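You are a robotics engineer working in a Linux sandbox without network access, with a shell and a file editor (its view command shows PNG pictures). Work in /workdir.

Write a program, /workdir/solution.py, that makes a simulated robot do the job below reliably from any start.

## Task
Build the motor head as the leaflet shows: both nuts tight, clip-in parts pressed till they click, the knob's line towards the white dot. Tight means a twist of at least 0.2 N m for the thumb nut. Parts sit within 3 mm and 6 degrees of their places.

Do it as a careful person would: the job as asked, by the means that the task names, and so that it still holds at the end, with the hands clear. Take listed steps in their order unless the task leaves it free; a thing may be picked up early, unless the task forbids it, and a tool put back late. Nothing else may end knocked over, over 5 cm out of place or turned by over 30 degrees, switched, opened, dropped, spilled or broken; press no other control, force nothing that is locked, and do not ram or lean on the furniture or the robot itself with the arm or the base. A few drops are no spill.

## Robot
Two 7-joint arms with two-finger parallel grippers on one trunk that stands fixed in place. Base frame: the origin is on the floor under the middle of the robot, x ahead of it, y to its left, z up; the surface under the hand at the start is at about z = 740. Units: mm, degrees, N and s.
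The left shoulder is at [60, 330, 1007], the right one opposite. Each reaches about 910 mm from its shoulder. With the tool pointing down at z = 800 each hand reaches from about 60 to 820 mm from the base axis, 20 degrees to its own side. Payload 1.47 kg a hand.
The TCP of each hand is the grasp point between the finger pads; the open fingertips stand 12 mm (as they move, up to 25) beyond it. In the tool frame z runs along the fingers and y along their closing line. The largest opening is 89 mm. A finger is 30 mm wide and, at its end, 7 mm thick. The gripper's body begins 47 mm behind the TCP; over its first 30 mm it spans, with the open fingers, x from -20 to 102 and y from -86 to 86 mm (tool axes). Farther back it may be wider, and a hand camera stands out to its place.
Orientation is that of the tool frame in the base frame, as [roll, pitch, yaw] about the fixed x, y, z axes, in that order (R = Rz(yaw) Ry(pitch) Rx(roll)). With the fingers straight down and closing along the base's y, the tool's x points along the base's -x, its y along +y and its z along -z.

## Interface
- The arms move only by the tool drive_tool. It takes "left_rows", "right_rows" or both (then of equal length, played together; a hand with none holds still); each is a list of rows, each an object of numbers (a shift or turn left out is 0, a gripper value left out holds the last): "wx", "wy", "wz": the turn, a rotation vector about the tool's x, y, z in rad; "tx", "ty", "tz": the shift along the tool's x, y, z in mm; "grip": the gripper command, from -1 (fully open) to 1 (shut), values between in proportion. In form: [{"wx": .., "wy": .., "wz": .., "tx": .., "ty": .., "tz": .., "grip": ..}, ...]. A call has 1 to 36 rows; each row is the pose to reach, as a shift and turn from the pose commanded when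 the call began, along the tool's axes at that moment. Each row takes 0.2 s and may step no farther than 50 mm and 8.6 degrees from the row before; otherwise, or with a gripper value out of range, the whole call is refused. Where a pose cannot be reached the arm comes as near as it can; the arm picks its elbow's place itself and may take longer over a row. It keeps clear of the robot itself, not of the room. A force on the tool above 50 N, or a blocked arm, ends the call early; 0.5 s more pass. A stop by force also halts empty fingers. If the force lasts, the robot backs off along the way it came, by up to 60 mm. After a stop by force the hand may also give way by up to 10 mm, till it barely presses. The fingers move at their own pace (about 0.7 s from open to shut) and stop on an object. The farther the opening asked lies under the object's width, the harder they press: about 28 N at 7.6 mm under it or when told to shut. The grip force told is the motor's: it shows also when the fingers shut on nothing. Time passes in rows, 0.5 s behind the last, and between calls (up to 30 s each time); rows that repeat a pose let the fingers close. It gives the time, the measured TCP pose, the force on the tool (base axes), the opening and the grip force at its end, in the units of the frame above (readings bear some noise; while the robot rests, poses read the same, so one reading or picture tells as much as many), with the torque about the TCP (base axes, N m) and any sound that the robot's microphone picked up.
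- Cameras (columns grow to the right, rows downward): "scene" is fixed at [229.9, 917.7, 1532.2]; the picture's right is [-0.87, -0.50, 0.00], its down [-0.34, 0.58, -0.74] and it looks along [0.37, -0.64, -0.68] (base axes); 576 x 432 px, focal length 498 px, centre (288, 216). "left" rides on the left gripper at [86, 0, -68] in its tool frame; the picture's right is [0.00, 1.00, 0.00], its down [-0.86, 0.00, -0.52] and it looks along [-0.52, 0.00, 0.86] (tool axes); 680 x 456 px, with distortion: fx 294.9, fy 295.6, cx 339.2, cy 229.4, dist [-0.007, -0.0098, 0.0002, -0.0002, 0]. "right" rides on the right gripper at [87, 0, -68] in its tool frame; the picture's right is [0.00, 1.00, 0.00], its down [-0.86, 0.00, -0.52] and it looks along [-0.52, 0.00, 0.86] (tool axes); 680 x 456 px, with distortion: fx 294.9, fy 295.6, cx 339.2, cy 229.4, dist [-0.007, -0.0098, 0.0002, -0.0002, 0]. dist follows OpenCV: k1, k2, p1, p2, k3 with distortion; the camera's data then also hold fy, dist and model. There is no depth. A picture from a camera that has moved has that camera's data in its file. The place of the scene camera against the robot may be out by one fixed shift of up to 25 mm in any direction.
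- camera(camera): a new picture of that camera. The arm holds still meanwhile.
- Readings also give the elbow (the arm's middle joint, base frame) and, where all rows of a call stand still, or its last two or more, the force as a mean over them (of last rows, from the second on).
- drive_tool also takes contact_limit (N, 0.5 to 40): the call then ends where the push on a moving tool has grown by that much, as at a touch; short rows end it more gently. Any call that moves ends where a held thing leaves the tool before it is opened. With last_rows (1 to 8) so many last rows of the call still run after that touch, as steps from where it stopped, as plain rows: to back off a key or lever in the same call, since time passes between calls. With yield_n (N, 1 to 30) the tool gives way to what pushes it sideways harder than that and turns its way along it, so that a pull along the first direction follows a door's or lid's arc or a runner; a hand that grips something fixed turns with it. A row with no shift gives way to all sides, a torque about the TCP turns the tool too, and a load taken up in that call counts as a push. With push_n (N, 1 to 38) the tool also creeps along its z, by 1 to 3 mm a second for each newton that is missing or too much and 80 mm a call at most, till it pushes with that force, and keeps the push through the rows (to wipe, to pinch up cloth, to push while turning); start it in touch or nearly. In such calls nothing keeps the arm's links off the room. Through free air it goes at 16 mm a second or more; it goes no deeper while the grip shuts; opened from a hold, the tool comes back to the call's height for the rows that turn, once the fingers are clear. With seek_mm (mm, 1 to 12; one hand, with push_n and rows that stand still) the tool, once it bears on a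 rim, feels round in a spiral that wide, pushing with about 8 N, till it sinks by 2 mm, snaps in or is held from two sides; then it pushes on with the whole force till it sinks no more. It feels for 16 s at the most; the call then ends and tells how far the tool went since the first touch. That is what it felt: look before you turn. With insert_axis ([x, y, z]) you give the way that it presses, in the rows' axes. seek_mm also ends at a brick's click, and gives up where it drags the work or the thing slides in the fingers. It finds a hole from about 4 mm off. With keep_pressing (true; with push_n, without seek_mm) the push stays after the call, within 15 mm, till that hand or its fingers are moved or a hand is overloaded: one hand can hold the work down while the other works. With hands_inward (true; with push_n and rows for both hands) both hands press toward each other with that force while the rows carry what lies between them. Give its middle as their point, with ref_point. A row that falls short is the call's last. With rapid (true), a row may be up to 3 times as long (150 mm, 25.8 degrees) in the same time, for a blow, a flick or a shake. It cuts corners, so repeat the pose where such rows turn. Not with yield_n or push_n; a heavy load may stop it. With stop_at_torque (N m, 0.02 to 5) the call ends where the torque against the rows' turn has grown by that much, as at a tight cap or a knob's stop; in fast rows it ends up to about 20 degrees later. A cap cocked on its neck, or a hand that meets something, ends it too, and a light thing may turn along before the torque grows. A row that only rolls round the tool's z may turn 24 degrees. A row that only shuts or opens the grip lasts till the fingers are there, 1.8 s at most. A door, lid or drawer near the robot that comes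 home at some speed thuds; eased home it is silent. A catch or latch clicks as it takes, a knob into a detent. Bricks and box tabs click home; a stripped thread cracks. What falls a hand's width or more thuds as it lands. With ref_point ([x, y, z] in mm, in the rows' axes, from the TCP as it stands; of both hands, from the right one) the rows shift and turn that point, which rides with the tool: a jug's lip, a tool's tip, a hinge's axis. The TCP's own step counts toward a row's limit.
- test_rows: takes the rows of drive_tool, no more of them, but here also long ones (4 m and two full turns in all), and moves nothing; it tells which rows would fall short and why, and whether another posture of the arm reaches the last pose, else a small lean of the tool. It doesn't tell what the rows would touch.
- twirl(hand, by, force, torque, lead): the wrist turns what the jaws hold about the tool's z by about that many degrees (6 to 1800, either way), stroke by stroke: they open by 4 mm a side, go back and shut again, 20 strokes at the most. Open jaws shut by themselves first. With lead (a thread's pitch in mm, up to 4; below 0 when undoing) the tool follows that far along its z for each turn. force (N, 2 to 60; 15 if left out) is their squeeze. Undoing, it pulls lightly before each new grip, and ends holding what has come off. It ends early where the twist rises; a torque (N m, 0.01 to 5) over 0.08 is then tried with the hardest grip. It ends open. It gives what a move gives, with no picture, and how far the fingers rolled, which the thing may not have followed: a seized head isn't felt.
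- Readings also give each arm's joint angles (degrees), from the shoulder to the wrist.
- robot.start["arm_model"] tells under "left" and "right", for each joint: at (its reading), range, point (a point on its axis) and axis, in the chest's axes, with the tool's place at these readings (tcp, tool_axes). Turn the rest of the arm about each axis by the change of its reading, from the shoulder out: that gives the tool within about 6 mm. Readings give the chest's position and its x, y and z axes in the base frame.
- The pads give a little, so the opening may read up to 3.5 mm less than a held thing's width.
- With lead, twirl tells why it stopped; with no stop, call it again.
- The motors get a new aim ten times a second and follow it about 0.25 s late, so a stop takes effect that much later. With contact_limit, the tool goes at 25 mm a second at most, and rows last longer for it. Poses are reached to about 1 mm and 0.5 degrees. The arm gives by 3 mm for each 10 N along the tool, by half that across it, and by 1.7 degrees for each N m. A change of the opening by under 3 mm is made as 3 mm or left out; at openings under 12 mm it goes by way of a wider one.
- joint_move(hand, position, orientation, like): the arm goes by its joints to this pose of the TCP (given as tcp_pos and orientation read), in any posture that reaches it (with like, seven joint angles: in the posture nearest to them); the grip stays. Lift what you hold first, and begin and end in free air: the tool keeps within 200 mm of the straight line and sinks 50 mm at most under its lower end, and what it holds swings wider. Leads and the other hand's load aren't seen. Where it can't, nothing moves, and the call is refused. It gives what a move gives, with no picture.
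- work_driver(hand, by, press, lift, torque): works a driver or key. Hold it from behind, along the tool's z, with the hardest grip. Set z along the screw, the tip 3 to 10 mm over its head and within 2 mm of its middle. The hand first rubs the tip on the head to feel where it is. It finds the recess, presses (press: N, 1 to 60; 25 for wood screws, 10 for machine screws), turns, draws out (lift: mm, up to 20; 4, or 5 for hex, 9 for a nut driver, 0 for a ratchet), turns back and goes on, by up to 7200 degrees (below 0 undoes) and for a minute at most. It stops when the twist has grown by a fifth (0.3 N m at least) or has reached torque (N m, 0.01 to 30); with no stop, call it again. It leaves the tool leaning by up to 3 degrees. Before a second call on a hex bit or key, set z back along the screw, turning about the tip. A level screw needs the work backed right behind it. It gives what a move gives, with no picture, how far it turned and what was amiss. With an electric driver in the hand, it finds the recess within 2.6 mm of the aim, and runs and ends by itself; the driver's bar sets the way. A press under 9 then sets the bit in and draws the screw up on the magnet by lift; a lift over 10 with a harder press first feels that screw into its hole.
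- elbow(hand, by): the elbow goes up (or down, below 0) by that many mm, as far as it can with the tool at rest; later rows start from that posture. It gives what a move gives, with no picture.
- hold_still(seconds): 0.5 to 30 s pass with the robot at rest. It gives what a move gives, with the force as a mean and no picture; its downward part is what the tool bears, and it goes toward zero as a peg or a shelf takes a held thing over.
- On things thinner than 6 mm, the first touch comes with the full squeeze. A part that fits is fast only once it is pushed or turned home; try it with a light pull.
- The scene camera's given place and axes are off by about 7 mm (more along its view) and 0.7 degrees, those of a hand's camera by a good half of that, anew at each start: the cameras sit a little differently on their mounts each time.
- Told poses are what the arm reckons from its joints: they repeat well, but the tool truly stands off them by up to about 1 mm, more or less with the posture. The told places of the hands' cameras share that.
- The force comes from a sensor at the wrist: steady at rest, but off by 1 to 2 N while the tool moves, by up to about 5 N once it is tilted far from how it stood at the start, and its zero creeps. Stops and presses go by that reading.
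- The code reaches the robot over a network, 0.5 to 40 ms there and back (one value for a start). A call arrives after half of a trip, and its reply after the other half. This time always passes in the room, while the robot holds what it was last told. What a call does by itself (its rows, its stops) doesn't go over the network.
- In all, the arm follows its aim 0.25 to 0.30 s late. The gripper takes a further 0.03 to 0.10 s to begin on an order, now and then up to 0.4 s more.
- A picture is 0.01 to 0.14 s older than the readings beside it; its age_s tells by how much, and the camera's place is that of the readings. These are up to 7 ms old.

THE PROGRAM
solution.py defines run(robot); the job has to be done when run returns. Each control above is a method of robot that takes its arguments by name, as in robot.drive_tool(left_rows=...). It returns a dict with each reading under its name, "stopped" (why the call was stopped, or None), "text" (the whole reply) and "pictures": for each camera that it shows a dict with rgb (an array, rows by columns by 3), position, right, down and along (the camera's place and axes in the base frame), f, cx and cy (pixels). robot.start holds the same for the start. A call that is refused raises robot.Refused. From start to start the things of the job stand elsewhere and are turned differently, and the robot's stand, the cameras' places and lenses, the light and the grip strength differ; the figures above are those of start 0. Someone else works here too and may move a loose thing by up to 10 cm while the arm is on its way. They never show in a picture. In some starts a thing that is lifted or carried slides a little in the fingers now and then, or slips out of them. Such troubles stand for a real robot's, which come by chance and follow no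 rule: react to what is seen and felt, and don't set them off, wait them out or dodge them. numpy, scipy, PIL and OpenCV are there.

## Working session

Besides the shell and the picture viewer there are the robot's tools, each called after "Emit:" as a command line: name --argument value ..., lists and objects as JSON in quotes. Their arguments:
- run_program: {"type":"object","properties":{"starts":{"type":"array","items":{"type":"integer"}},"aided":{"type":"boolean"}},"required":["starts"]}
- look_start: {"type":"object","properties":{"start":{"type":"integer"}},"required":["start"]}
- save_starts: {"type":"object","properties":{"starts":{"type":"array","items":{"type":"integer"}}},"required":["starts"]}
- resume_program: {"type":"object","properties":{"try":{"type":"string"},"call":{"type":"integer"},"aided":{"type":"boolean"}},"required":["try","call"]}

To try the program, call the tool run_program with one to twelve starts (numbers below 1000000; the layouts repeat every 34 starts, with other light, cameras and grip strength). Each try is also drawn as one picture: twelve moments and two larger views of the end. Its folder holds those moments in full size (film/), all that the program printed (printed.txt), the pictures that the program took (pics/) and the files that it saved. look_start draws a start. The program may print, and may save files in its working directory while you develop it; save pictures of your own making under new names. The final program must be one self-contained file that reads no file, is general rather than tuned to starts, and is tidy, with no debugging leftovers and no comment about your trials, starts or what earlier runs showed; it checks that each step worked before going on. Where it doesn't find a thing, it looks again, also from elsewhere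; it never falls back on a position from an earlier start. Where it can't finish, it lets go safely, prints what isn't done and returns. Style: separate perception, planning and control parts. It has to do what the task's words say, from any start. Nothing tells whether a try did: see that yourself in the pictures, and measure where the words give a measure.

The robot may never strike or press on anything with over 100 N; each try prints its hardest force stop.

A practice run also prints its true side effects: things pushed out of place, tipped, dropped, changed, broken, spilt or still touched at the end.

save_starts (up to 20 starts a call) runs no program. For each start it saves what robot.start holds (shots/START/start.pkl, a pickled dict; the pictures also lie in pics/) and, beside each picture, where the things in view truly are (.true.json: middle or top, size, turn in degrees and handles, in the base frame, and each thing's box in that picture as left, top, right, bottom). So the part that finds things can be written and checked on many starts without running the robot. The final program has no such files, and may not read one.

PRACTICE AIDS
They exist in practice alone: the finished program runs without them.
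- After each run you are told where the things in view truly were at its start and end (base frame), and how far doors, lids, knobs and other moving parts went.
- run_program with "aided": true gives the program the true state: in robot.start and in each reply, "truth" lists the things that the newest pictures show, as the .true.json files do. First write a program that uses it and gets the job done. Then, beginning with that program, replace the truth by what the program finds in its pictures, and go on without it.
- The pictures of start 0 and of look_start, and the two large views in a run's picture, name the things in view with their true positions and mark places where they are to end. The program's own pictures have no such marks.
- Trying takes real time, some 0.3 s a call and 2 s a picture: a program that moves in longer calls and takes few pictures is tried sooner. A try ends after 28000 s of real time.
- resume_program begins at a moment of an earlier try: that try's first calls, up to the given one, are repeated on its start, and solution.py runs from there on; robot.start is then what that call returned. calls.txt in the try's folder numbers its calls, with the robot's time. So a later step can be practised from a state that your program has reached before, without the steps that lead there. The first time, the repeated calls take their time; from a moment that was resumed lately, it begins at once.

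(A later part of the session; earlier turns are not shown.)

Emit:
run_program --starts '[46,47,48,49,50,51,52,53,54,55,56]' --aided true

```text
start 46: the program ran to its end; ended at 36 s after 28 calls; force stops 0; side effects: none; picture: runs/013_start46/film.png
truly, at the start (base frame, mm): head deck middle [606.0, 180.0, 818.0], turned -90.0 degrees; motor gasket middle [834.0, -228.0, 745.0], turned 36.0 degrees; built motor middle [681.0, -100.0, 796.0], turned -89.0 degrees; motor mount middle [573.0, -222.0, 747.0], turned 35.0 degrees; exhaust filter middle [704.0, -238.0, 770.0], turned 137.0 degrees; head cover middle [700.0, 608.0, 814.0], turned -165.0 degrees; air filter pad middle [492.0, 451.0, 747.0], turned -107.0 degrees; silencer block middle [552.0, -123.0, 773.0], turned -2.0 degrees; silencer block middle [407.0, 12.0, 773.0], turned -151.0 degrees; cord post middle [571.0, -31.0, 749.0], turned -70.0 degrees; cord post middle [430.0, 207.0, 772.0], turned -90.0 degrees; speed board middle [675.0, -324.0, 748.0], turned 80.0 degrees; round capacitor middle [376.0, -196.0, 751.0], turned 163.0 degrees; square relay middle [461.0, -78.0, 751.0], turned -119.0 degrees; thumb nut middle [535.0, 384.0, 749.0], turned 19.0 degrees; thumb nut middle [514.0, -16.0, 749.0], turned -105.0 degrees
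truly, at the end (base frame, mm): head deck middle [606.0, 180.0, 818.0], turned -90.0 degrees; motor gasket middle [834.0, -228.0, 745.0], turned 36.0 degrees; built motor middle [681.0, -100.0, 796.0], turned -89.0 degrees; motor mount middle [573.0, -222.0, 747.0], turned 35.0 degrees; exhaust filter middle [704.0, -238.0, 770.0], turned 137.0 degrees; head cover middle [700.0, 608.0, 814.0], turned -165.0 degrees; air filter pad middle [492.0, 451.0, 747.0], turned -107.0 degrees; silencer block middle [552.0, -123.0, 773.0], turned -2.0 degrees; cord post middle [571.0, -31.0, 749.0], turned -70.0 degrees; speed board middle [675.0, -324.0, 748.0], turned 80.0 degrees; round capacitor middle [376.0, -196.0, 751.0], turned 163.0 degrees; square relay middle [461.0, -78.0, 751.0], turned -119.0 degrees; thumb nut middle [535.0, 384.0, 749.0], turned 19.0 degrees; thumb nut middle [514.0, -16.0, 749.0], turned -105.0 degrees; pilot lens middle [402.0, 409.0, 747.0], turned 59.0 degrees; speed knob middle [425.0, 552.0, 749.0], turned 177.0 degrees
go right [ 330. -450. 1080.] err [ 0.1 -0.3  0.1] 0.22 None F [-0.2, 0.1, 0.0] w 88.8 [45.5, -56.1, -39.7, 127.3, -32.5, 99.6, -115.4]
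jm left [502. 162. 988.] err [0.37 0.35 0.03] None q [   4.   -6.   13.  122.   13.   57. -130.] dq [ 3.  0. -2. -0. -0.  0.  0.] t 5.6 1.41
jm left [ 627.   54. 1024.] err [ 0.04 -0.3  -0.78] None q [ 13.  30.   7.  70.  19.  78. -84.] dq [-2.  0.  3.  0. -2. -0.  1.] t 7.5 0.78
jm left [ 574.  180. 1026.] err [-0.02  0.2  -0.56] None q [  4.  -9.  14. 129. -16.  30.  30.] dq [ 4.  0. -4.  0. -1. -0.  1.] t 10.5 1.31
jm left [ 710.  430. 1012.] err [ 0.26  0.8  -0.02] None q [ -8.  18.  -2.  95.   7.  42. -14.] dq [-1.  0.  1. -0.  0.  0. -0.] t 12.2 0.7
jm left [ 575.  639. 1011.] err [-1.7   1.09 -0.58] None q [-25.   6.  -7. 114.   9.  32.   4.] dq [ 7. -0. -7.  0.  2. -0. -1.] t 13.4 0.54
jm left [ 635.  343. 1026.] err [-0.35 -0.    0.18] None q [  5.  24.   3.  77. -21.  85. 100.] dq [ 1.  0. -1. -0.  1.  0. -0.] t 16.1 1.11
jm left [ 486.  466. 1006.] err [-0.41  0.61 -0.36] None q [ -3.  -8.  -2. 123. -30.  67. 130.] dq [ 4. -0. -4.  0. -1.  0.  0.] t 17.8 0.78
jm left [ 330  450 1080] err [-0.1 -0.3 -0.5] None q [-24. -36.   0. 130.   0.  86. -24.] dq [-1.  0.  1. -0.  0. -0. -0.] t 21.7 1.68
jm right [ 500. -217.  977.] err [ 0.    0.27 -0.06] None q [  61.  -16.  -56.  132.   24.   50. -144.] dq [-2.  1.  1.  0.  1.  0. -1.] t 23.6 0.92
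jm right [ 635.  -70. 1022.] err [-0.04  0.17 -0.21] None q [ 10.  27.   8.  76.  22.  73. -78.] dq [-1.  0.  1.  0. -1. -0.  0.] t 25.7 1.02
jm right [ 561.  -90. 1028.] err [-0.07  0.2   0.24] None q [  5.  -5.  22. 124. -15.  31.  40.] dq [ 5.  0. -5. -0. -1.  0.  0.] t 28.9 1.34
jm right [ 721. -230. 1007.] err [-0.37  1.1   0.17] None q [ 10.  18.  -0. 100.  -9.  32.  16.] dq [ 0. -0.  0. -0. -0.  0.  0.] t 31.0 0.95
jm right [ 612. -345. 1015.] err [0.09 0.22 0.08] None q [  3.   5.   3. 107. -24.  57.  88.] dq [ 5. -0. -5.  0.  1. -0. -1.] t 34.0 1.4
jm right [ 479. -285. 1008.] err [-0.32  0.6   0.28] None q [ 15.  -9.   4. 122. -25.  73. 140.] dq [-1. -0.  1.  0. -0. -0.  0.] t 35.9 0.9

start 47: the program ran to its end; ended at 33 s after 28 calls; force stops 0; side effects: none; picture: runs/013_start47/film.png
truly, at the start (base frame, mm): head deck middle [631.0, 223.0, 818.0], turned -88.0 degrees; motor gasket middle [705.0, -170.0, 745.0], turned -90.0 degrees; built motor middle [700.0, -28.0, 796.0], turned -87.0 degrees; motor mount middle [618.0, -254.0, 747.0], turned 169.0 degrees; exhaust filter middle [543.0, -257.0, 770.0], turned 52.0 degrees; head cover middle [641.0, 529.0, 814.0], turned -92.0 degrees; air filter pad middle [434.0, 483.0, 747.0], turned 109.0 degrees; silencer block middle [506.0, -94.0, 773.0], turned -104.0 degrees; silencer block middle [451.0, -238.0, 773.0], turned 159.0 degrees; cord post middle [423.0, 386.0, 749.0], turned -57.0 degrees; cord post middle [384.0, 243.0, 749.0], turned 115.0 degrees; speed board middle [534.0, -169.0, 748.0], turned -66.0 degrees; round capacitor middle [548.0, -36.0, 763.0], turned -55.0 degrees; square relay middle [686.0, -251.0, 751.0], turned -146.0 degrees; thumb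 nut middle [437.0, 419.0, 749.0], turned -103.0 degrees; thumb nut middle [449.0, 62.0, 749.0], turned -13.0 degrees
truly, at the end (base frame, mm): head deck middle [631.0, 223.0, 818.0], turned -88.0 degrees; motor gasket middle [705.0, -170.0, 745.0], turned -90.0 degrees; built motor middle [700.0, -28.0, 796.0], turned -87.0 degrees; motor mount middle [618.0, -254.0, 747.0], turned 169.0 degrees; exhaust filter middle [543.0, -257.0, 770.0], turned 52.0 degrees; head cover middle [641.0, 529.0, 814.0], turned -92.0 degrees; air filter pad middle [434.0, 483.0, 747.0], turned 109.0 degrees; silencer block middle [506.0, -94.0, 773.0], turned -104.0 degrees; silencer block middle [451.0, -238.0, 773.0], turned 159.0 degrees; cord post middle [423.0, 386.0, 749.0], turned -57.0 degrees; cord post middle [384.0, 243.0, 749.0], turned 115.0 degrees; speed board middle [534.0, -169.0, 748.0], turned -66.0 degrees; round capacitor middle [548.0, -36.0, 763.0], turned -55.0 degrees; square relay middle [686.0, -251.0, 751.0], turned -146.0 degrees; thumb nut middle [437.0, 419.0, 749.0], turned -103.0 degrees; thumb nut middle [449.0, 62.0, 749.0], turned -13.0 degrees
go right [ 330. -450. 1080.] err [-0.8  0.3 -0.2] 0.22 None F [-0.1, 0.4, 0.4] w 88.8 [45.6, -56.1, -39.7, 127.3, -32.4, 99.8, -115.6]
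jm left [502. 162. 988.] err [-0.53  0.45 -0.67] None q [   4.   -6.   13.  122.   13.   57. -130.] dq [ 1.  0. -1.  0. -0.  0.  0.] t 3.9 0.61
jm left [ 627.   54. 1024.] err [-0.16 -0.4  -0.48] None q [ 13.  30.   7.  70.  19.  78. -84.] dq [-1.  0.  1. -1. -1.  0.  1.] t 5.8 0.78
jm left [ 574.  180. 1026.] err [-0.42  0.    0.14] None q [  4.  -9.  14. 129. -16.  30.  30.] dq [ 5.  0. -5.  0. -1.  0.  1.] t 8.8 1.19
jm left [ 710.  430. 1012.] err [-0.44 -1.4   0.18] None q [ -8.  18.  -2.  95.   7.  42. -14.] dq [ 0. -0. -0. -0.  0.  0. -0.] t 11.1 0.92
jm left [ 575.  639. 1011.] err [-0.7  -0.41  0.52] None q [-25.   6.  -7. 114.   9.  32.   4.] dq [ 8.  0. -8.  0.  1.  0. -0.] t 12.4 0.53
jm left [ 635.  343. 1026.] err [ 0.05  0.1  -0.02] None q [  5.  24.   3.  77. -21.  85. 100.] dq [ 1. -0. -2.  0.  1. -0. -1.] t 15.8 1.41
jm left [ 486.  466. 1006.] err [-0.71  0.81 -0.06] None q [ -3.  -8.  -2. 123. -30.  67. 130.] dq [ 5. -0. -4.  0. -0.  0.  0.] t 17.4 0.69
jm left [ 330  450 1080] err [-0.4  0.2  0.5] None q [-24. -36.   0. 130.   0.  86. -24.] dq [-1. -0.  1. -0.  0.  0. -0.] t 21.2 1.56
jm right [ 500. -217.  977.] err [-0.5  -0.03  0.24] None q [  61.  -16.  -56.  132.   24.   50. -144.] dq [-1.  1.  1. -0.  1.  0. -1.] t 23.0 0.87
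jm right [ 635.  -70. 1022.] err [-0.04 -0.13  0.29] None q [ 10.  27.   8.  76.  22.  73. -78.] dq [-0. -0.  1.  0. -0. -0.  0.] t 25.1 0.92
jm right [ 561.  -90. 1028.] err [-0.17 -0.9  -0.26] None q [  5.  -5.  22. 124. -15.  31.  40.] dq [ 5.  0. -5. -0. -0.  0. -0.] t 28.1 1.28
jm right [ 721. -230. 1007.] err [ 0.33 -0.3   0.07] None q [ 10.  18.  -0. 100.  -9.  32.  16.] dq [-0.  0.  0. -0. -1.  1.  0.] t 29.3 0.54
jm right [ 612. -345. 1015.] err [-0.01  0.62  0.18] None q [  3.   5.   3. 107. -24.  57.  88.] dq [ 4. -0. -5.  0.  1. -0. -0.] t 31.5 1.04
jm right [ 479. -285. 1008.] err [-0.82 -0.   -0.12] None q [ 15.  -9.   4. 122. -25.  73. 140.] dq [-2. -0.  1.  0.  0. -0. -0.] t 33.2 0.73

start 48: the program ran to its end; ended at 33 s after 28 calls; force stops 0; side effects: none; picture: runs/013_start48/film.png
truly, at the start (base frame, mm): head deck middle [667.0, 240.0, 818.0], turned -91.0 degrees; motor gasket middle [783.0, -191.0, 745.0], turned 12.0 degrees; built motor middle [748.0, -35.0, 796.0], turned -86.0 degrees; motor mount middle [545.0, -262.0, 747.0], turned 63.0 degrees; exhaust filter middle [616.0, -160.0, 770.0], turned 121.0 degrees; head cover middle [768.0, 659.0, 814.0], turned -159.0 degrees; air filter pad middle [483.0, 387.0, 747.0], turned 156.0 degrees; silencer block middle [541.0, -166.0, 773.0], turned 24.0 degrees; silencer block middle [717.0, -308.0, 773.0], turned 87.0 degrees; cord post middle [435.0, 199.0, 748.0], turned 174.0 degrees; cord post middle [590.0, 17.0, 756.0], turned -7.0 degrees; speed board middle [548.0, 15.0, 748.0], turned 77.0 degrees; round capacitor middle [467.0, 60.0, 751.0], turned -171.0 degrees; square relay middle [478.0, -193.0, 751.0], turned -122.0 degrees; thumb nut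 middle [477.0, 585.0, 749.0], turned 17.0 degrees; thumb nut middle [437.0, -73.0, 749.0], turned -113.0 degrees
truly, at the end (base frame, mm): head deck middle [667.0, 240.0, 818.0], turned -91.0 degrees; motor gasket middle [783.0, -191.0, 745.0], turned 12.0 degrees; built motor middle [748.0, -35.0, 796.0], turned -86.0 degrees; motor mount middle [545.0, -262.0, 747.0], turned 63.0 degrees; exhaust filter middle [616.0, -160.0, 770.0], turned 121.0 degrees; head cover middle [768.0, 659.0, 814.0], turned -159.0 degrees; air filter pad middle [483.0, 387.0, 747.0], turned 156.0 degrees; silencer block middle [541.0, -166.0, 773.0], turned 24.0 degrees; silencer block middle [717.0, -308.0, 773.0], turned 87.0 degrees; cord post middle [435.0, 199.0, 748.0], turned 174.0 degrees; speed board middle [548.0, 15.0, 748.0], turned 77.0 degrees; round capacitor middle [467.0, 60.0, 751.0], turned -171.0 degrees; square relay middle [478.0, -193.0, 751.0], turned -122.0 degrees; thumb nut middle [477.0, 585.0, 749.0], turned 17.0 degrees; thumb nut middle [437.0, -73.0, 749.0], turned -113.0 degrees; red rocker middle [689.0, 443.0, 753.0], turned 88.0 degrees
go right [ 330. -450. 1080.] err [-0.4 -0.5 -0.3] 0.22 None F [-0.2, 0.0, 0.2] w 88.8 [42.7, -54.1, -38.9, 127.5, -31.0, 98.3, -117.3]
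jm left [502. 162. 988.] err [-0.13  0.15  0.23] None q [   4.   -6.   13.  122.   13.   57. -130.] dq [ 2.  0. -2. -0. -0.  0. -0.] t 4.2 0.88
jm left [ 627.   54. 1024.] err [ 0.24  0.1  -0.28] None q [ 13.  30.   7.  70.  19.  78. -84.] dq [-2.  0.  3. -0. -2. -0.  1.] t 6.0 0.76
jm left [ 574.  180. 1026.] err [-0.22 -0.7   0.34] None q [  4.  -9.  14. 129. -16.  30.  30.] dq [ 3.  0. -3. -0. -1.  0.  1.] t 9.0 1.25
jm left [ 710.  430. 1012.] err [-0.24  0.6   0.08] None q [ -8.  18.  -2.  95.   7.  42. -14.] dq [-1. -0.  1.  0. -0. -0.  0.] t 10.7 0.71
jm left [ 575.  639. 1011.] err [-1.1   0.99 -0.38] None q [-25.   6.  -7. 114.   9.  32.   4.] dq [ 6.  0. -6.  0.  1. -0. -1.] t 12.0 0.57
jm left [ 635.  343. 1026.] err [-0.05 -0.3   0.08] None q [  5.  24.   3.  77. -21.  85. 100.] dq [ 3. -0. -4.  0.  1. -1. -1.] t 14.7 1.08
jm left [ 486.  466. 1006.] err [-0.31  0.41  0.04] None q [ -3.  -8.  -2. 123. -30.  67. 130.] dq [ 4. -0. -4. -0. -0.  0. -0.] t 16.5 0.82
jm left [ 330  450 1080] err [-0.5  0.2  0.2] None q [-24. -36.   0. 130.   0.  86. -24.] dq [-1. -0.  1.  0.  0. -0. -0.] t 20.3 1.72
jm right [ 500. -217.  977.] err [ 0.1   0.47 -0.06] None q [  61.  -16.  -56.  132.   24.   50. -144.] dq [-1.  1.  1. -0.  1.  0. -1.] t 22.1 0.93
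jm right [ 635.  -70. 1022.] err [ 0.06 -0.23 -0.11] None q [ 10.  27.   8.  76.  22.  73. -78.] dq [-1.  0.  1. -0. -1. -0.  0.] t 24.2 0.89
jm right [ 561.  -90. 1028.] err [-0.57  0.    0.14] None q [  5.  -5.  22. 124. -15.  31.  40.] dq [ 5.  0. -5.  0. -1.  0.  0.] t 27.3 1.27
jm right [ 721. -230. 1007.] err [ 0.23 -0.4  -0.23] None q [ 10.  18.  -0. 100.  -9.  32.  16.] dq [-0. -0.  0.  0. -0. -0.  0.] t 28.7 0.67
jm right [ 612. -345. 1015.] err [-0.31  0.12 -0.62] None q [  3.   5.   3. 107. -24.  57.  88.] dq [ 3. -0. -4.  0.  1. -0. -0.] t 30.9 0.95
jm right [ 479. -285. 1008.] err [ 0.08  0.5  -0.32] None q [ 15.  -9.   4. 122. -25.  73. 140.] dq [-3. -0.  2.  0.  0. -0. -0.] t 32.7 0.79

start 49: the program ran to its end; ended at 33 s after 28 calls; force stops 0; side effects: none; picture: runs/013_start49/film.png
truly, at the start (base frame, mm): head deck middle [606.0, 189.0, 818.0], turned -88.0 degrees; motor gasket middle [848.0, -142.0, 745.0], turned 90.0 degrees; built motor middle [700.0, -75.0, 796.0], turned -82.0 degrees; motor mount middle [603.0, -262.0, 747.0], turned -104.0 degrees; exhaust filter middle [420.0, -268.0, 770.0], turned -164.0 degrees; head cover middle [661.0, 542.0, 814.0], turned -96.0 degrees; air filter pad middle [464.0, 411.0, 747.0], turned -68.0 degrees; silencer block middle [546.0, -137.0, 773.0], turned 6.0 degrees; silencer block middle [747.0, -234.0, 773.0], turned -112.0 degrees; cord post middle [398.0, 402.0, 749.0], turned -37.0 degrees; cord post middle [389.0, 219.0, 749.0], turned -64.0 degrees; speed board middle [524.0, -275.0, 748.0], turned -65.0 degrees; round capacitor middle [670.0, -254.0, 751.0], turned -100.0 degrees; square relay middle [669.0, -328.0, 751.0], turned 37.0 degrees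; thumb nut middle [423.0, 335.0, 749.0], turned -144.0 degrees; thumb nut middle [553.0, -41.0, 749.0], turned 85.0 degrees
truly, at the end (base frame, mm): head deck middle [606.0, 189.0, 818.0], turned -88.0 degrees; motor gasket middle [848.0, -142.0, 745.0], turned 90.0 degrees; built motor middle [700.0, -75.0, 796.0], turned -82.0 degrees; motor mount middle [603.0, -262.0, 747.0], turned -104.0 degrees; exhaust filter middle [420.0, -268.0, 770.0], turned -164.0 degrees; head cover middle [661.0, 542.0, 814.0], turned -96.0 degrees; air filter pad middle [464.0, 411.0, 747.0], turned -68.0 degrees; silencer block middle [546.0, -137.0, 773.0], turned 6.0 degrees; silencer block middle [747.0, -234.0, 773.0], turned -112.0 degrees; cord post middle [398.0, 402.0, 749.0], turned -37.0 degrees; cord post middle [389.0, 219.0, 749.0], turned -64.0 degrees; speed board middle [524.0, -275.0, 748.0], turned -65.0 degrees; round capacitor middle [670.0, -254.0, 751.0], turned -100.0 degrees; square relay middle [669.0, -328.0, 751.0], turned 37.0 degrees; thumb nut middle [423.0, 335.0, 749.0], turned -144.0 degrees; thumb nut middle [553.0, -41.0, 749.0], turned 85.0 degrees
go right [ 330. -450. 1080.] err [-0.8 -0.4 -0.2] 0.14 None F [-0.1, 0.1, -0.1] w 88.8 [44.5, -55.6, -39.4, 127.4, -32.0, 99.2, -116.3]
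jm left [502. 162. 988.] err [ 0.47 -0.15  0.23] None q [   4.   -6.   13.  122.   13.   57. -130.] dq [ 1.  0. -1. -1. -0.  1.  0.] t 4.1 0.75
jm left [ 627.   54. 1024.] err [-0.56  0.2  -0.38] None q [ 13.  30.   7.  70.  19.  78. -84.] dq [-1.  0.  2.  0. -1. -0.  0.] t 5.9 0.75
jm left [ 574.  180. 1026.] err [0.38 0.2  0.44] None q [  4.  -9.  14. 129. -16.  30.  30.] dq [ 3.  0. -3. -0. -1.  0.  1.] t 8.9 1.24
jm left [ 710.  430. 1012.] err [-0.04  0.3  -0.22] None q [ -8.  18.  -2.  95.   7.  42. -14.] dq [-1.  0.  1. -0. -1.  0.  0.] t 10.7 0.76
jm left [ 575.  639. 1011.] err [-1.5   0.59  0.02] None q [-25.   6.  -7. 114.   9.  32.   4.] dq [ 6. -0. -6.  0.  1. -0. -1.] t 11.9 0.51
jm left [ 635.  343. 1026.] err [-0.45  0.5   0.28] None q [  5.  24.   3.  77. -21.  85. 100.] dq [ 0. -0. -1.  0.  1. -0. -0.] t 14.6 1.25
jm left [ 486.  466. 1006.] err [-0.41  0.31  0.04] None q [ -3.  -8.  -2. 123. -30.  67. 130.] dq [ 4. -0. -3.  0. -1.  0.  0.] t 16.4 0.86
jm left [ 330  450 1080] err [ 0.2 -0.1 -0.3] None q [-24. -36.   0. 130.   0.  86. -24.] dq [-1.  0.  1. -0.  0.  0. -0.] t 20.3 1.7
jm right [ 500. -217.  977.] err [ 0.1   0.07 -0.26] None q [  61.  -16.  -56.  132.   24.   50. -144.] dq [-1.  1.  1. -0.  1.  0. -1.] t 22.1 1.01
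jm right [ 635.  -70. 1022.] err [0.66 0.47 0.39] None q [ 10.  27.   8.  76.  22.  73. -78.] dq [-0.  0.  0. -0. -1.  0.  0.] t 24.3 0.97
jm right [ 561.  -90. 1028.] err [-0.27  0.4   0.14] None q [  5.  -5.  22. 124. -15.  31.  40.] dq [ 4. -0. -4.  0. -1. -0.  1.] t 27.4 1.37
jm right [ 721. -230. 1007.] err [ 0.03  0.   -0.43] None q [ 10.  18.  -0. 100.  -9.  32.  16.] dq [-0. -0. -0.  0.  1. -0. -1.] t 28.7 0.58
jm right [ 612. -345. 1015.] err [-0.01  0.02 -0.42] None q [  3.   5.   3. 107. -24.  57.  88.] dq [ 3.  0. -3. -0.  0. -0. -0.] t 30.9 0.97
jm right [ 479. -285. 1008.] err [-0.52 -0.1  -0.02] None q [ 15.  -9.   4. 122. -25.  73. 140.] dq [-3. -0.  3.  0.  0. -0. -0.] t 32.7 0.85

start 50: the program ran to its end; ended at 36 s after 28 calls; force stops 0; side effects: none; picture: runs/013_start50/film.png
truly, at the start (base frame, mm): head deck middle [628.0, 185.0, 818.0], turned -93.0 degrees; motor gasket middle [698.0, -253.0, 745.0], turned -97.0 degrees; built motor middle [700.0, -75.0, 796.0], turned -82.0 degrees; motor mount middle [634.0, -368.0, 747.0], turned -7.0 degrees; exhaust filter middle [836.0, -80.0, 770.0], turned -118.0 degrees; head cover middle [635.0, 493.0, 814.0], turned -93.0 degrees; air filter pad middle [417.0, 578.0, 747.0], turned -132.0 degrees; silencer block middle [566.0, -235.0, 773.0], turned -24.0 degrees; silencer block middle [517.0, -165.0, 773.0], turned 125.0 degrees; cord post middle [432.0, 44.0, 749.0], turned -3.0 degrees; cord post middle [593.0, -65.0, 749.0], turned -177.0 degrees; speed board middle [527.0, -75.0, 748.0], turned -21.0 degrees; round capacitor middle [543.0, -15.0, 763.0], turned -93.0 degrees; square relay middle [503.0, -319.0, 751.0], turned -126.0 degrees; thumb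 nut middle [400.0, 357.0, 749.0], turned 8.0 degrees; thumb nut middle [396.0, -60.0, 749.0], turned 178.0 degrees
truly, at the end (base frame, mm): head deck middle [628.0, 185.0, 818.0], turned -93.0 degrees; motor gasket middle [698.0, -253.0, 745.0], turned -97.0 degrees; built motor middle [700.0, -75.0, 796.0], turned -82.0 degrees; motor mount middle [634.0, -368.0, 747.0], turned -7.0 degrees; exhaust filter middle [836.0, -80.0, 770.0], turned -118.0 degrees; head cover middle [635.0, 493.0, 814.0], turned -93.0 degrees; air filter pad middle [417.0, 578.0, 747.0], turned -132.0 degrees; silencer block middle [566.0, -235.0, 773.0], turned -24.0 degrees; silencer block middle [517.0, -165.0, 773.0], turned 125.0 degrees; cord post middle [432.0, 44.0, 749.0], turned -3.0 degrees; cord post middle [593.0, -65.0, 749.0], turned -177.0 degrees; speed board middle [527.0, -75.0, 748.0], turned -21.0 degrees; round capacitor middle [543.0, -15.0, 763.0], turned -93.0 degrees; square relay middle [503.0, -319.0, 751.0], turned -126.0 degrees; thumb nut middle [400.0, 357.0, 749.0], turned 8.0 degrees; red rocker middle [389.0, 164.0, 753.0], turned -88.0 degrees
go right [ 330. -450. 1080.] err [-0.7 -0.4  0.2] 0.17 None F [0.4, -0.1, 0.2] w 88.8 [45.3, -55.9, -39.6, 127.3, -32.3, 99.7, -115.6]
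jm left [502. 162. 988.] err [ 0.97 -0.15 -0.77] None q [   4.   -6.   13.  122.   13.   57. -130.] dq [ 1.  0. -1. -0. -0.  0.  0.] t 3.8 0.65
jm left [ 627.   54. 1024.] err [ 0.04 -0.5  -0.68] None q [ 13.  30.   7.  70.  19.  78. -84.] dq [-1.  0.  2. -0. -1.  0.  0.] t 5.5 0.8
jm left [ 574.  180. 1026.] err [ 0.18 -0.2   0.04] None q [  4.  -9.  14. 129. -16.  30.  30.] dq [ 3.  0. -3. -0. -1.  0.  1.] t 8.6 1.29
jm left [ 710.  430. 1012.] err [-0.54 -0.8   1.08] None q [ -8.  18.  -2.  95.   7.  42. -14.] dq [-1. -0.  1. -0. -0.  0.  0.] t 11.0 1.14
jm left [ 575.  639. 1011.] err [-1.    0.19  0.42] None q [-25.   6.  -7. 114.   9.  32.   4.] dq [ 6. -0. -6.  0.  1. -0. -1.] t 12.3 0.54
jm left [ 635.  343. 1026.] err [-0.35  0.6   0.58] None q [  5.  24.   3.  77. -21.  85. 100.] dq [ 1. -0. -1.  0.  1. -0. -0.] t 15.8 1.46
jm left [ 486.  466. 1006.] err [ 0.19 -0.19 -0.06] None q [ -3.  -8.  -2. 123. -30.  67. 130.] dq [ 4. -0. -4. -0. -0.  0.  0.] t 18.2 1.05
jm left [ 330  450 1080] err [ 0.7 -0.8 -0.5] None q [-24. -36.   0. 130.   0.  86. -24.] dq [-1.  0.  1.  0.  0. -0. -0.] t 22.2 1.74
jm right [ 500. -217.  977.] err [ 0.4  -0.63 -0.26] None q [  61.  -16.  -56.  132.   24.   50. -144.] dq [-1.  1.  1. -0.  0.  1. -0.] t 24.0 0.85
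jm right [ 635.  -70. 1022.] err [ 0.06 -0.43 -0.21] None q [ 10.  27.   8.  76.  22.  73. -78.] dq [-1. -0.  1.  0. -0. -0.  0.] t 26.1 0.87
jm right [ 561.  -90. 1028.] err [-0.07  0.1   0.04] None q [  5.  -5.  22. 124. -15.  31.  40.] dq [ 5.  0. -5.  0. -1. -0.  0.] t 29.2 1.27
jm right [ 721. -230. 1007.] err [-0.37  1.1   0.67] None q [ 10.  18.  -0. 100.  -9.  32.  16.] dq [-0. -0. -0.  0.  0. -0. -0.] t 31.3 0.83
jm right [ 612. -345. 1015.] err [-0.91  1.02  0.68] None q [  3.   5.   3. 107. -24.  57.  88.] dq [ 3. -0. -3. -0.  0.  0. -0.] t 33.5 0.99
jm right [ 479. -285. 1008.] err [ 0.78 -0.3   0.08] None q [ 15.  -9.   4. 122. -25.  73. 140.] dq [-3.  0.  3. -0.  1. -0. -1.] t 36.0 1.09

start 51: the program ran to its end; ended at 32 s after 28 calls; force stops 0; side effects: none; picture: runs/013_start51/film.png
truly, at the start (base frame, mm): head deck middle [656.0, 230.0, 818.0], turned -90.0 degrees; motor gasket middle [882.0, -181.0, 745.0], turned -174.0 degrees; built motor middle [685.0, -20.0, 796.0], turned 174.0 degrees; motor mount middle [646.0, -234.0, 747.0], turned 159.0 degrees; exhaust filter middle [711.0, -315.0, 770.0], turned 169.0 degrees; head cover middle [677.0, 656.0, 814.0], turned 24.0 degrees; air filter pad middle [478.0, 404.0, 747.0], turned -176.0 degrees; silencer block middle [834.0, -70.0, 773.0], turned -20.0 degrees; silencer block middle [647.0, -143.0, 773.0], turned -87.0 degrees; cord post middle [454.0, 471.0, 749.0], turned -87.0 degrees; cord post middle [469.0, 1.0, 749.0], turned -42.0 degrees; speed board middle [429.0, -120.0, 748.0], turned 70.0 degrees; round capacitor middle [572.0, -81.0, 751.0], turned -62.0 degrees; square relay middle [573.0, -216.0, 751.0], turned -99.0 degrees; thumb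 nut middle [595.0, 458.0, 749.0], turned -179.0 degrees; thumb nut middle [459.0, 74.0, 749.0], turned 96.0 degrees
truly, at the end (base frame, mm): head deck middle [656.0, 230.0, 818.0], turned -90.0 degrees; motor gasket middle [882.0, -181.0, 745.0], turned -174.0 degrees; built motor middle [685.0, -20.0, 796.0], turned 174.0 degrees; motor mount middle [646.0, -234.0, 747.0], turned 159.0 degrees; exhaust filter middle [711.0, -315.0, 770.0], turned 169.0 degrees; head cover middle [677.0, 656.0, 814.0], turned 24.0 degrees; air filter pad middle [478.0, 404.0, 747.0], turned -176.0 degrees; silencer block middle [834.0, -70.0, 773.0], turned -20.0 degrees; silencer block middle [647.0, -143.0, 773.0], turned -87.0 degrees; cord post middle [454.0, 471.0, 749.0], turned -87.0 degrees; cord post middle [469.0, 1.0, 749.0], turned -42.0 degrees; speed board middle [429.0, -120.0, 748.0], turned 70.0 degrees; round capacitor middle [572.0, -81.0, 751.0], turned -62.0 degrees; square relay middle [573.0, -216.0, 751.0], turned -99.0 degrees; thumb nut middle [595.0, 458.0, 749.0], turned -179.0 degrees; thumb nut middle [459.0, 74.0, 749.0], turned 96.0 degrees
go right [ 330. -450. 1080.] err [-0.7  0.   0. ] 0.22 None F [0.2, 0.2, 0.0] w 88.9 [44.6, -55.4, -39.5, 127.3, -31.9, 99.3, -116.4]
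jm left [502. 162. 988.] err [-0.13 -0.05 -0.07] None q [   4.   -6.   13.  122.   13.   57. -130.] dq [ 1. -0. -0.  0. -0. -0.  0.] t 3.6 0.66
jm left [ 627.   54. 1024.] err [-0.36 -0.4   0.42] None q [ 13.  30.   7.  70.  19.  78. -84.] dq [-1.  0.  2. -0. -1. -0.  1.] t 5.4 0.73
jm left [ 574.  180. 1026.] err [-0.32  0.2  -0.56] None q [  4.  -9.  14. 129. -16.  30.  30.] dq [ 2.  0. -2.  0. -1. -0.  0.] t 8.4 1.23
jm left [ 710.  430. 1012.] err [-0.04  0.6  -0.72] None q [ -8.  18.  -2.  95.   7.  42. -14.] dq [-2. -0.  2.  0. -1. -0.  0.] t 10.1 0.69
jm left [ 575.  639. 1011.] err [-0.5   1.09  0.12] None q [-25.   6.  -7. 114.   9.  32.   4.] dq [ 5.  0. -5.  0.  2. -0. -1.] t 11.2 0.53
jm left [ 635.  343. 1026.] err [ 0.15 -0.5  -0.32] None q [  5.  24.   3.  77. -21.  85. 100.] dq [ 2.  0. -2. -0.  1. -0. -0.] t 13.8 1.13
jm left [ 486.  466. 1006.] err [ 0.19 -0.49  0.14] None q [ -3.  -8.  -2. 123. -30.  67. 130.] dq [ 5. -0. -5.  0. -1.  0.  1.] t 16.3 1.02
jm left [ 330  450 1080] err [ 0.3 -0.9 -0.1] None q [-24. -36.   0. 130.   0.  86. -24.] dq [ 1. -0. -1.  0. -0. -0.  1.] t 20.1 1.54
jm right [ 500. -217.  977.] err [ 0.1  -0.33 -0.26] None q [  61.  -16.  -56.  132.   24.   50. -144.] dq [-1.  1.  1. -0.  1.  0. -0.] t 21.9 0.82
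jm right [ 635.  -70. 1022.] err [-0.24  0.27  0.49] None q [ 10.  27.   8.  76.  22.  73. -78.] dq [-1.  0.  1. -0. -1. -0.  0.] t 24.0 0.98
jm right [ 561.  -90. 1028.] err [-0.67  0.1   0.34] None q [  5.  -5.  22. 124. -15.  31.  40.] dq [ 5. -0. -5.  0. -1. -0.  0.] t 27.1 1.31
jm right [ 721. -230. 1007.] err [ 0.33 -0.3  -0.33] None q [ 10.  18.  -0. 100.  -9.  32.  16.] dq [-0.  0.  0. -0.  0.  1. -1.] t 28.4 0.56
jm right [ 612. -345. 1015.] err [-0.61 -0.18  0.08] None q [  3.   5.   3. 107. -24.  57.  88.] dq [ 3. -0. -3.  0.  0. -0. -0.] t 30.5 0.91
jm right [ 479. -285. 1008.] err [ 0.08 -0.   -0.32] None q [ 15.  -9.   4. 122. -25.  73. 140.] dq [-3. -0.  3.  0.  0. -1. -0.] t 32.3 0.77

start 52: the program ran to its end; ended at 35 s after 28 calls; force stops 0; side effects: none; picture: runs/013_start52/film.png
truly, at the start (base frame, mm): head deck middle [656.0, 280.0, 818.0], turned -90.0 degrees; motor gasket middle [766.0, -243.0, 745.0], turned -99.0 degrees; built motor middle [748.0, 22.0, 796.0], turned -80.0 degrees; motor mount middle [901.0, -111.0, 747.0], turned 128.0 degrees; exhaust filter middle [582.0, 52.0, 770.0], turned 127.0 degrees; head cover middle [786.0, 668.0, 814.0], turned -25.0 degrees; air filter pad middle [513.0, 541.0, 747.0], turned 169.0 degrees; silencer block middle [610.0, -28.0, 773.0], turned -92.0 degrees; silencer block middle [603.0, -129.0, 773.0], turned -143.0 degrees; cord post middle [480.0, 364.0, 772.0], turned -90.0 degrees; cord post middle [458.0, 473.0, 749.0], turned 70.0 degrees; speed board middle [712.0, -117.0, 748.0], turned 86.0 degrees; round capacitor middle [645.0, -208.0, 751.0], turned 83.0 degrees; square relay middle [818.0, 217.0, 751.0], turned -154.0 degrees; thumb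 nut middle [585.0, 542.0, 749.0], turned -81.0 degrees; thumb nut middle [452.0, 109.0, 749.0], turned -33.0 degrees
truly, at the end (base frame, mm): head deck middle [656.0, 280.0, 818.0], turned -90.0 degrees; motor gasket middle [766.0, -243.0, 745.0], turned -99.0 degrees; built motor middle [748.0, 22.0, 796.0], turned -80.0 degrees; motor mount middle [901.0, -111.0, 747.0], turned 128.0 degrees; exhaust filter middle [582.0, 52.0, 770.0], turned 127.0 degrees; head cover middle [786.0, 668.0, 814.0], turned -25.0 degrees; air filter pad middle [513.0, 541.0, 747.0], turned 169.0 degrees; silencer block middle [610.0, -28.0, 773.0], turned -92.0 degrees; silencer block middle [603.0, -129.0, 773.0], turned -143.0 degrees; cord post middle [480.0, 364.0, 772.0], turned -90.0 degrees; cord post middle [458.0, 473.0, 749.0], turned 70.0 degrees; speed board middle [712.0, -117.0, 748.0], turned 86.0 degrees; round capacitor middle [645.0, -208.0, 751.0], turned 83.0 degrees; square relay middle [818.0, 217.0, 751.0], turned -154.0 degrees; thumb nut middle [585.0, 542.0, 749.0], turned -81.0 degrees; red rocker middle [477.0, 141.0, 753.0], turned -90.0 degrees
go right [ 330. -450. 1080.] err [-0.5 -0.3  0.7] 0.32 None F [0.0, 0.2, -0.3] w 88.8 [43.4, -54.8, -39.1, 127.4, -31.2, 98.6, -117.2]
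jm left [502. 162. 988.] err [-0.13  0.05  0.13] None q [   4.   -6.   13.  122.   13.   57. -130.] dq [ 1.  0. -1. -0. -0.  0.  0.] t 4.5 0.91
jm left [ 627.   54. 1024.] err [-0.36 -0.4  -0.68] None q [ 13.  30.   7.  70.  19.  78. -84.] dq [-1.  0.  2. -0. -1.  0.  1.] t 6.2 0.85
jm left [ 574.  180. 1026.] err [-0.52  0.5  -0.46] None q [  4.  -9.  14. 129. -16.  30.  30.] dq [ 3. -0. -3.  0. -0. -0.  0.] t 9.2 1.21
jm left [ 710.  430. 1012.] err [-0.34 -1.2   0.78] None q [ -8.  18.  -2.  95.   7.  42. -14.] dq [-1. -0.  1. -0. -0.  0.  0.] t 11.6 1.07
jm left [ 575.  639. 1011.] err [-0.9   0.79  0.72] None q [-25.   6.  -7. 114.   9.  32.   4.] dq [ 6.  0. -6. -0.  1.  0. -1.] t 12.8 0.58
jm left [ 635.  343. 1026.] err [-0.65 -0.9   1.18] None q [  5.  24.   3.  77. -21.  85. 100.] dq [ 2. -0. -2.  0.  1. -0. -0.] t 15.4 1.13
jm left [ 486.  466. 1006.] err [ 0.09 -0.19  0.34] None q [ -3.  -8.  -2. 123. -30.  67. 130.] dq [ 5. -0. -5.  0. -1.  0.  0.] t 17.8 1.0
jm left [ 330  450 1080] err [-0.3 -0.1  0.3] None q [-24. -36.   0. 130.   0.  86. -24.] dq [-1.  0.  1. -0.  0.  0. -0.] t 21.6 1.65
jm right [ 500. -217.  977.] err [ 0.4   0.17 -0.06] None q [  61.  -16.  -56.  132.   24.   50. -144.] dq [-1.  1.  1. -1.  1.  1. -0.] t 23.4 0.86
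jm right [ 635.  -70. 1022.] err [ 0.36  0.27 -0.11] None q [ 10.  27.   8.  76.  22.  73. -78.] dq [-0.  0.  1. -0. -0.  0.  0.] t 25.4 0.97
jm right [ 561.  -90. 1028.] err [-0.27  0.1  -0.16] None q [  5.  -5.  22. 124. -15.  31.  40.] dq [ 4.  0. -4. -0. -1.  0.  0.] t 28.5 1.37
jm right [ 721. -230. 1007.] err [-0.37  0.5   0.27] None q [ 10.  18.  -0. 100.  -9.  32.  16.] dq [-0. -0.  0.  0.  0. -0.  0.] t 30.5 0.81
jm right [ 612. -345. 1015.] err [-0.91  0.82  0.08] None q [  3.   5.   3. 107. -24.  57.  88.] dq [ 3. -0. -3.  0.  1. -0. -1.] t 32.6 0.91
jm right [ 479. -285. 1008.] err [-0.02 -0.1   0.28] None q [ 15.  -9.   4. 122. -25.  73. 140.] dq [-3. -0.  3. -0.  0. -0. -0.] t 35.2 1.15

start 53: the program ran to its end; ended at 34 s after 28 calls; force stops 0; side effects: none; picture: runs/013_start53/film.png
truly, at the start (base frame, mm): head deck middle [617.0, 181.0, 818.0], turned -87.0 degrees; motor gasket middle [839.0, -293.0, 745.0], turned -16.0 degrees; built motor middle [631.0, -88.0, 796.0], turned -84.0 degrees; motor mount middle [446.0, -272.0, 747.0], turned 18.0 degrees; exhaust filter middle [530.0, -212.0, 770.0], turned 11.0 degrees; head cover middle [620.0, 599.0, 814.0], turned -165.0 degrees; air filter pad middle [416.0, 416.0, 747.0], turned 15.0 degrees; silencer block middle [600.0, -272.0, 773.0], turned 1.0 degrees; silencer block middle [694.0, -207.0, 773.0], turned 63.0 degrees; cord post middle [429.0, 479.0, 749.0], turned -120.0 degrees; cord post middle [398.0, 251.0, 749.0], turned 86.0 degrees; speed board middle [384.0, -59.0, 748.0], turned 89.0 degrees; round capacitor middle [860.0, -75.0, 751.0], turned 106.0 degrees; square relay middle [425.0, 12.0, 751.0], turned -99.0 degrees; thumb nut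 middle [411.0, 337.0, 749.0], turned -119.0 degrees; thumb nut middle [765.0, -149.0, 749.0], turned -179.0 degrees
truly, at the end (base frame, mm): head deck middle [617.0, 181.0, 818.0], turned -87.0 degrees; motor gasket middle [839.0, -293.0, 745.0], turned -16.0 degrees; built motor middle [631.0, -88.0, 796.0], turned -84.0 degrees; motor mount middle [446.0, -272.0, 747.0], turned 18.0 degrees; exhaust filter middle [530.0, -212.0, 770.0], turned 11.0 degrees; head cover middle [620.0, 599.0, 814.0], turned -165.0 degrees; air filter pad middle [416.0, 416.0, 747.0], turned 15.0 degrees; silencer block middle [600.0, -272.0, 773.0], turned 1.0 degrees; silencer block middle [694.0, -207.0, 773.0], turned 63.0 degrees; cord post middle [429.0, 479.0, 749.0], turned -120.0 degrees; cord post middle [398.0, 251.0, 749.0], turned 86.0 degrees; speed board middle [384.0, -59.0, 748.0], turned 89.0 degrees; round capacitor middle [860.0, -75.0, 751.0], turned 106.0 degrees; square relay middle [425.0, 12.0, 751.0], turned -99.0 degrees; thumb nut middle [411.0, 337.0, 749.0], turned -119.0 degrees; thumb nut middle [765.0, -149.0, 749.0], turned -179.0 degrees
go right [ 330. -450. 1080.] err [-0.1 -0.3  0. ] 0.22 None F [-0.1, 0.3, 0.0] w 88.8 [45.0, -55.7, -39.4, 127.3, -32.3, 99.4, -115.8]
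jm left [502. 162. 988.] err [-0.03  0.35 -0.17] None q [   4.   -6.   13.  122.   13.   57. -130.] dq [ 0.  0. -0. -0. -0.  0.  0.] t 4.3 0.76
jm left [ 627.   54. 1024.] err [-0.16  0.   -0.28] None q [ 13.  30.   7.  70.  19.  78. -84.] dq [-1. -0.  2.  0. -1. -0.  0.] t 6.1 0.79
jm left [ 574.  180. 1026.] err [-0.02 -0.3   0.14] None q [  4.  -9.  14. 129. -16.  30.  30.] dq [ 3.  0. -3. -0. -1.  0.  1.] t 9.1 1.24
jm left [ 710.  430. 1012.] err [ 0.26 -0.8  -0.02] None q [ -8.  18.  -2.  95.   7.  42. -14.] dq [-1. -0.  2.  0. -0. -0.  0.] t 11.6 1.0
jm left [ 575.  639. 1011.] err [-1.   -0.51  0.02] None q [-25.   6.  -7. 114.   9.  32.   4.] dq [ 6. -0. -6.  0.  1. -0. -0.] t 12.7 0.59
jm left [ 635.  343. 1026.] err [-0.35  0.4  -0.32] None q [  5.  24.   3.  77. -21.  85. 100.] dq [ 2. -0. -3.  0.  1. -0. -1.] t 16.2 1.62
jm left [ 486.  466. 1006.] err [-0.51  0.11 -0.16] None q [ -3.  -8.  -2. 123. -30.  67. 130.] dq [ 6. -0. -6.  0. -1.  0.  1.] t 17.8 0.76
jm left [ 330  450 1080] err [0.3 0.  0.2] None q [-24. -36.   0. 130.   0.  86. -24.] dq [ 1. -0. -1.  0. -1. -0.  0.] t 21.6 1.69
jm right [ 500. -217.  977.] err [ 0.1  -0.03  0.14] None q [  61.  -16.  -56.  132.   24.   50. -144.] dq [-1.  1.  0. -0.  1.  1. -1.] t 23.5 0.87
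jm right [ 635.  -70. 1022.] err [ 0.26  0.67 -0.31] None q [ 10.  27.   8.  76.  22.  73. -78.] dq [-0.  0.  0. -1. -0.  0.  0.] t 25.6 1.0
jm right [ 561.  -90. 1028.] err [ 0.23 -0.2  -0.26] None q [  5.  -5.  22. 124. -15.  31.  40.] dq [ 4.  0. -4.  0. -1. -0.  1.] t 28.7 1.37
jm right [ 721. -230. 1007.] err [-0.47 -0.3  -0.03] None q [ 10.  18.  -0. 100.  -9.  32.  16.] dq [-0. -0. -0.  0.  0. -0. -0.] t 29.9 0.65
jm right [ 612. -345. 1015.] err [-0.41 -0.58 -0.22] None q [  3.   5.   3. 107. -24.  57.  88.] dq [ 2. -0. -2.  0.  0. -0. -0.] t 32.1 1.02
jm right [ 479. -285. 1008.] err [-0.02 -0.1   0.28] None q [ 15.  -9.   4. 122. -25.  73. 140.] dq [-4. -0.  4.  0.  0. -0. -0.] t 33.9 0.84

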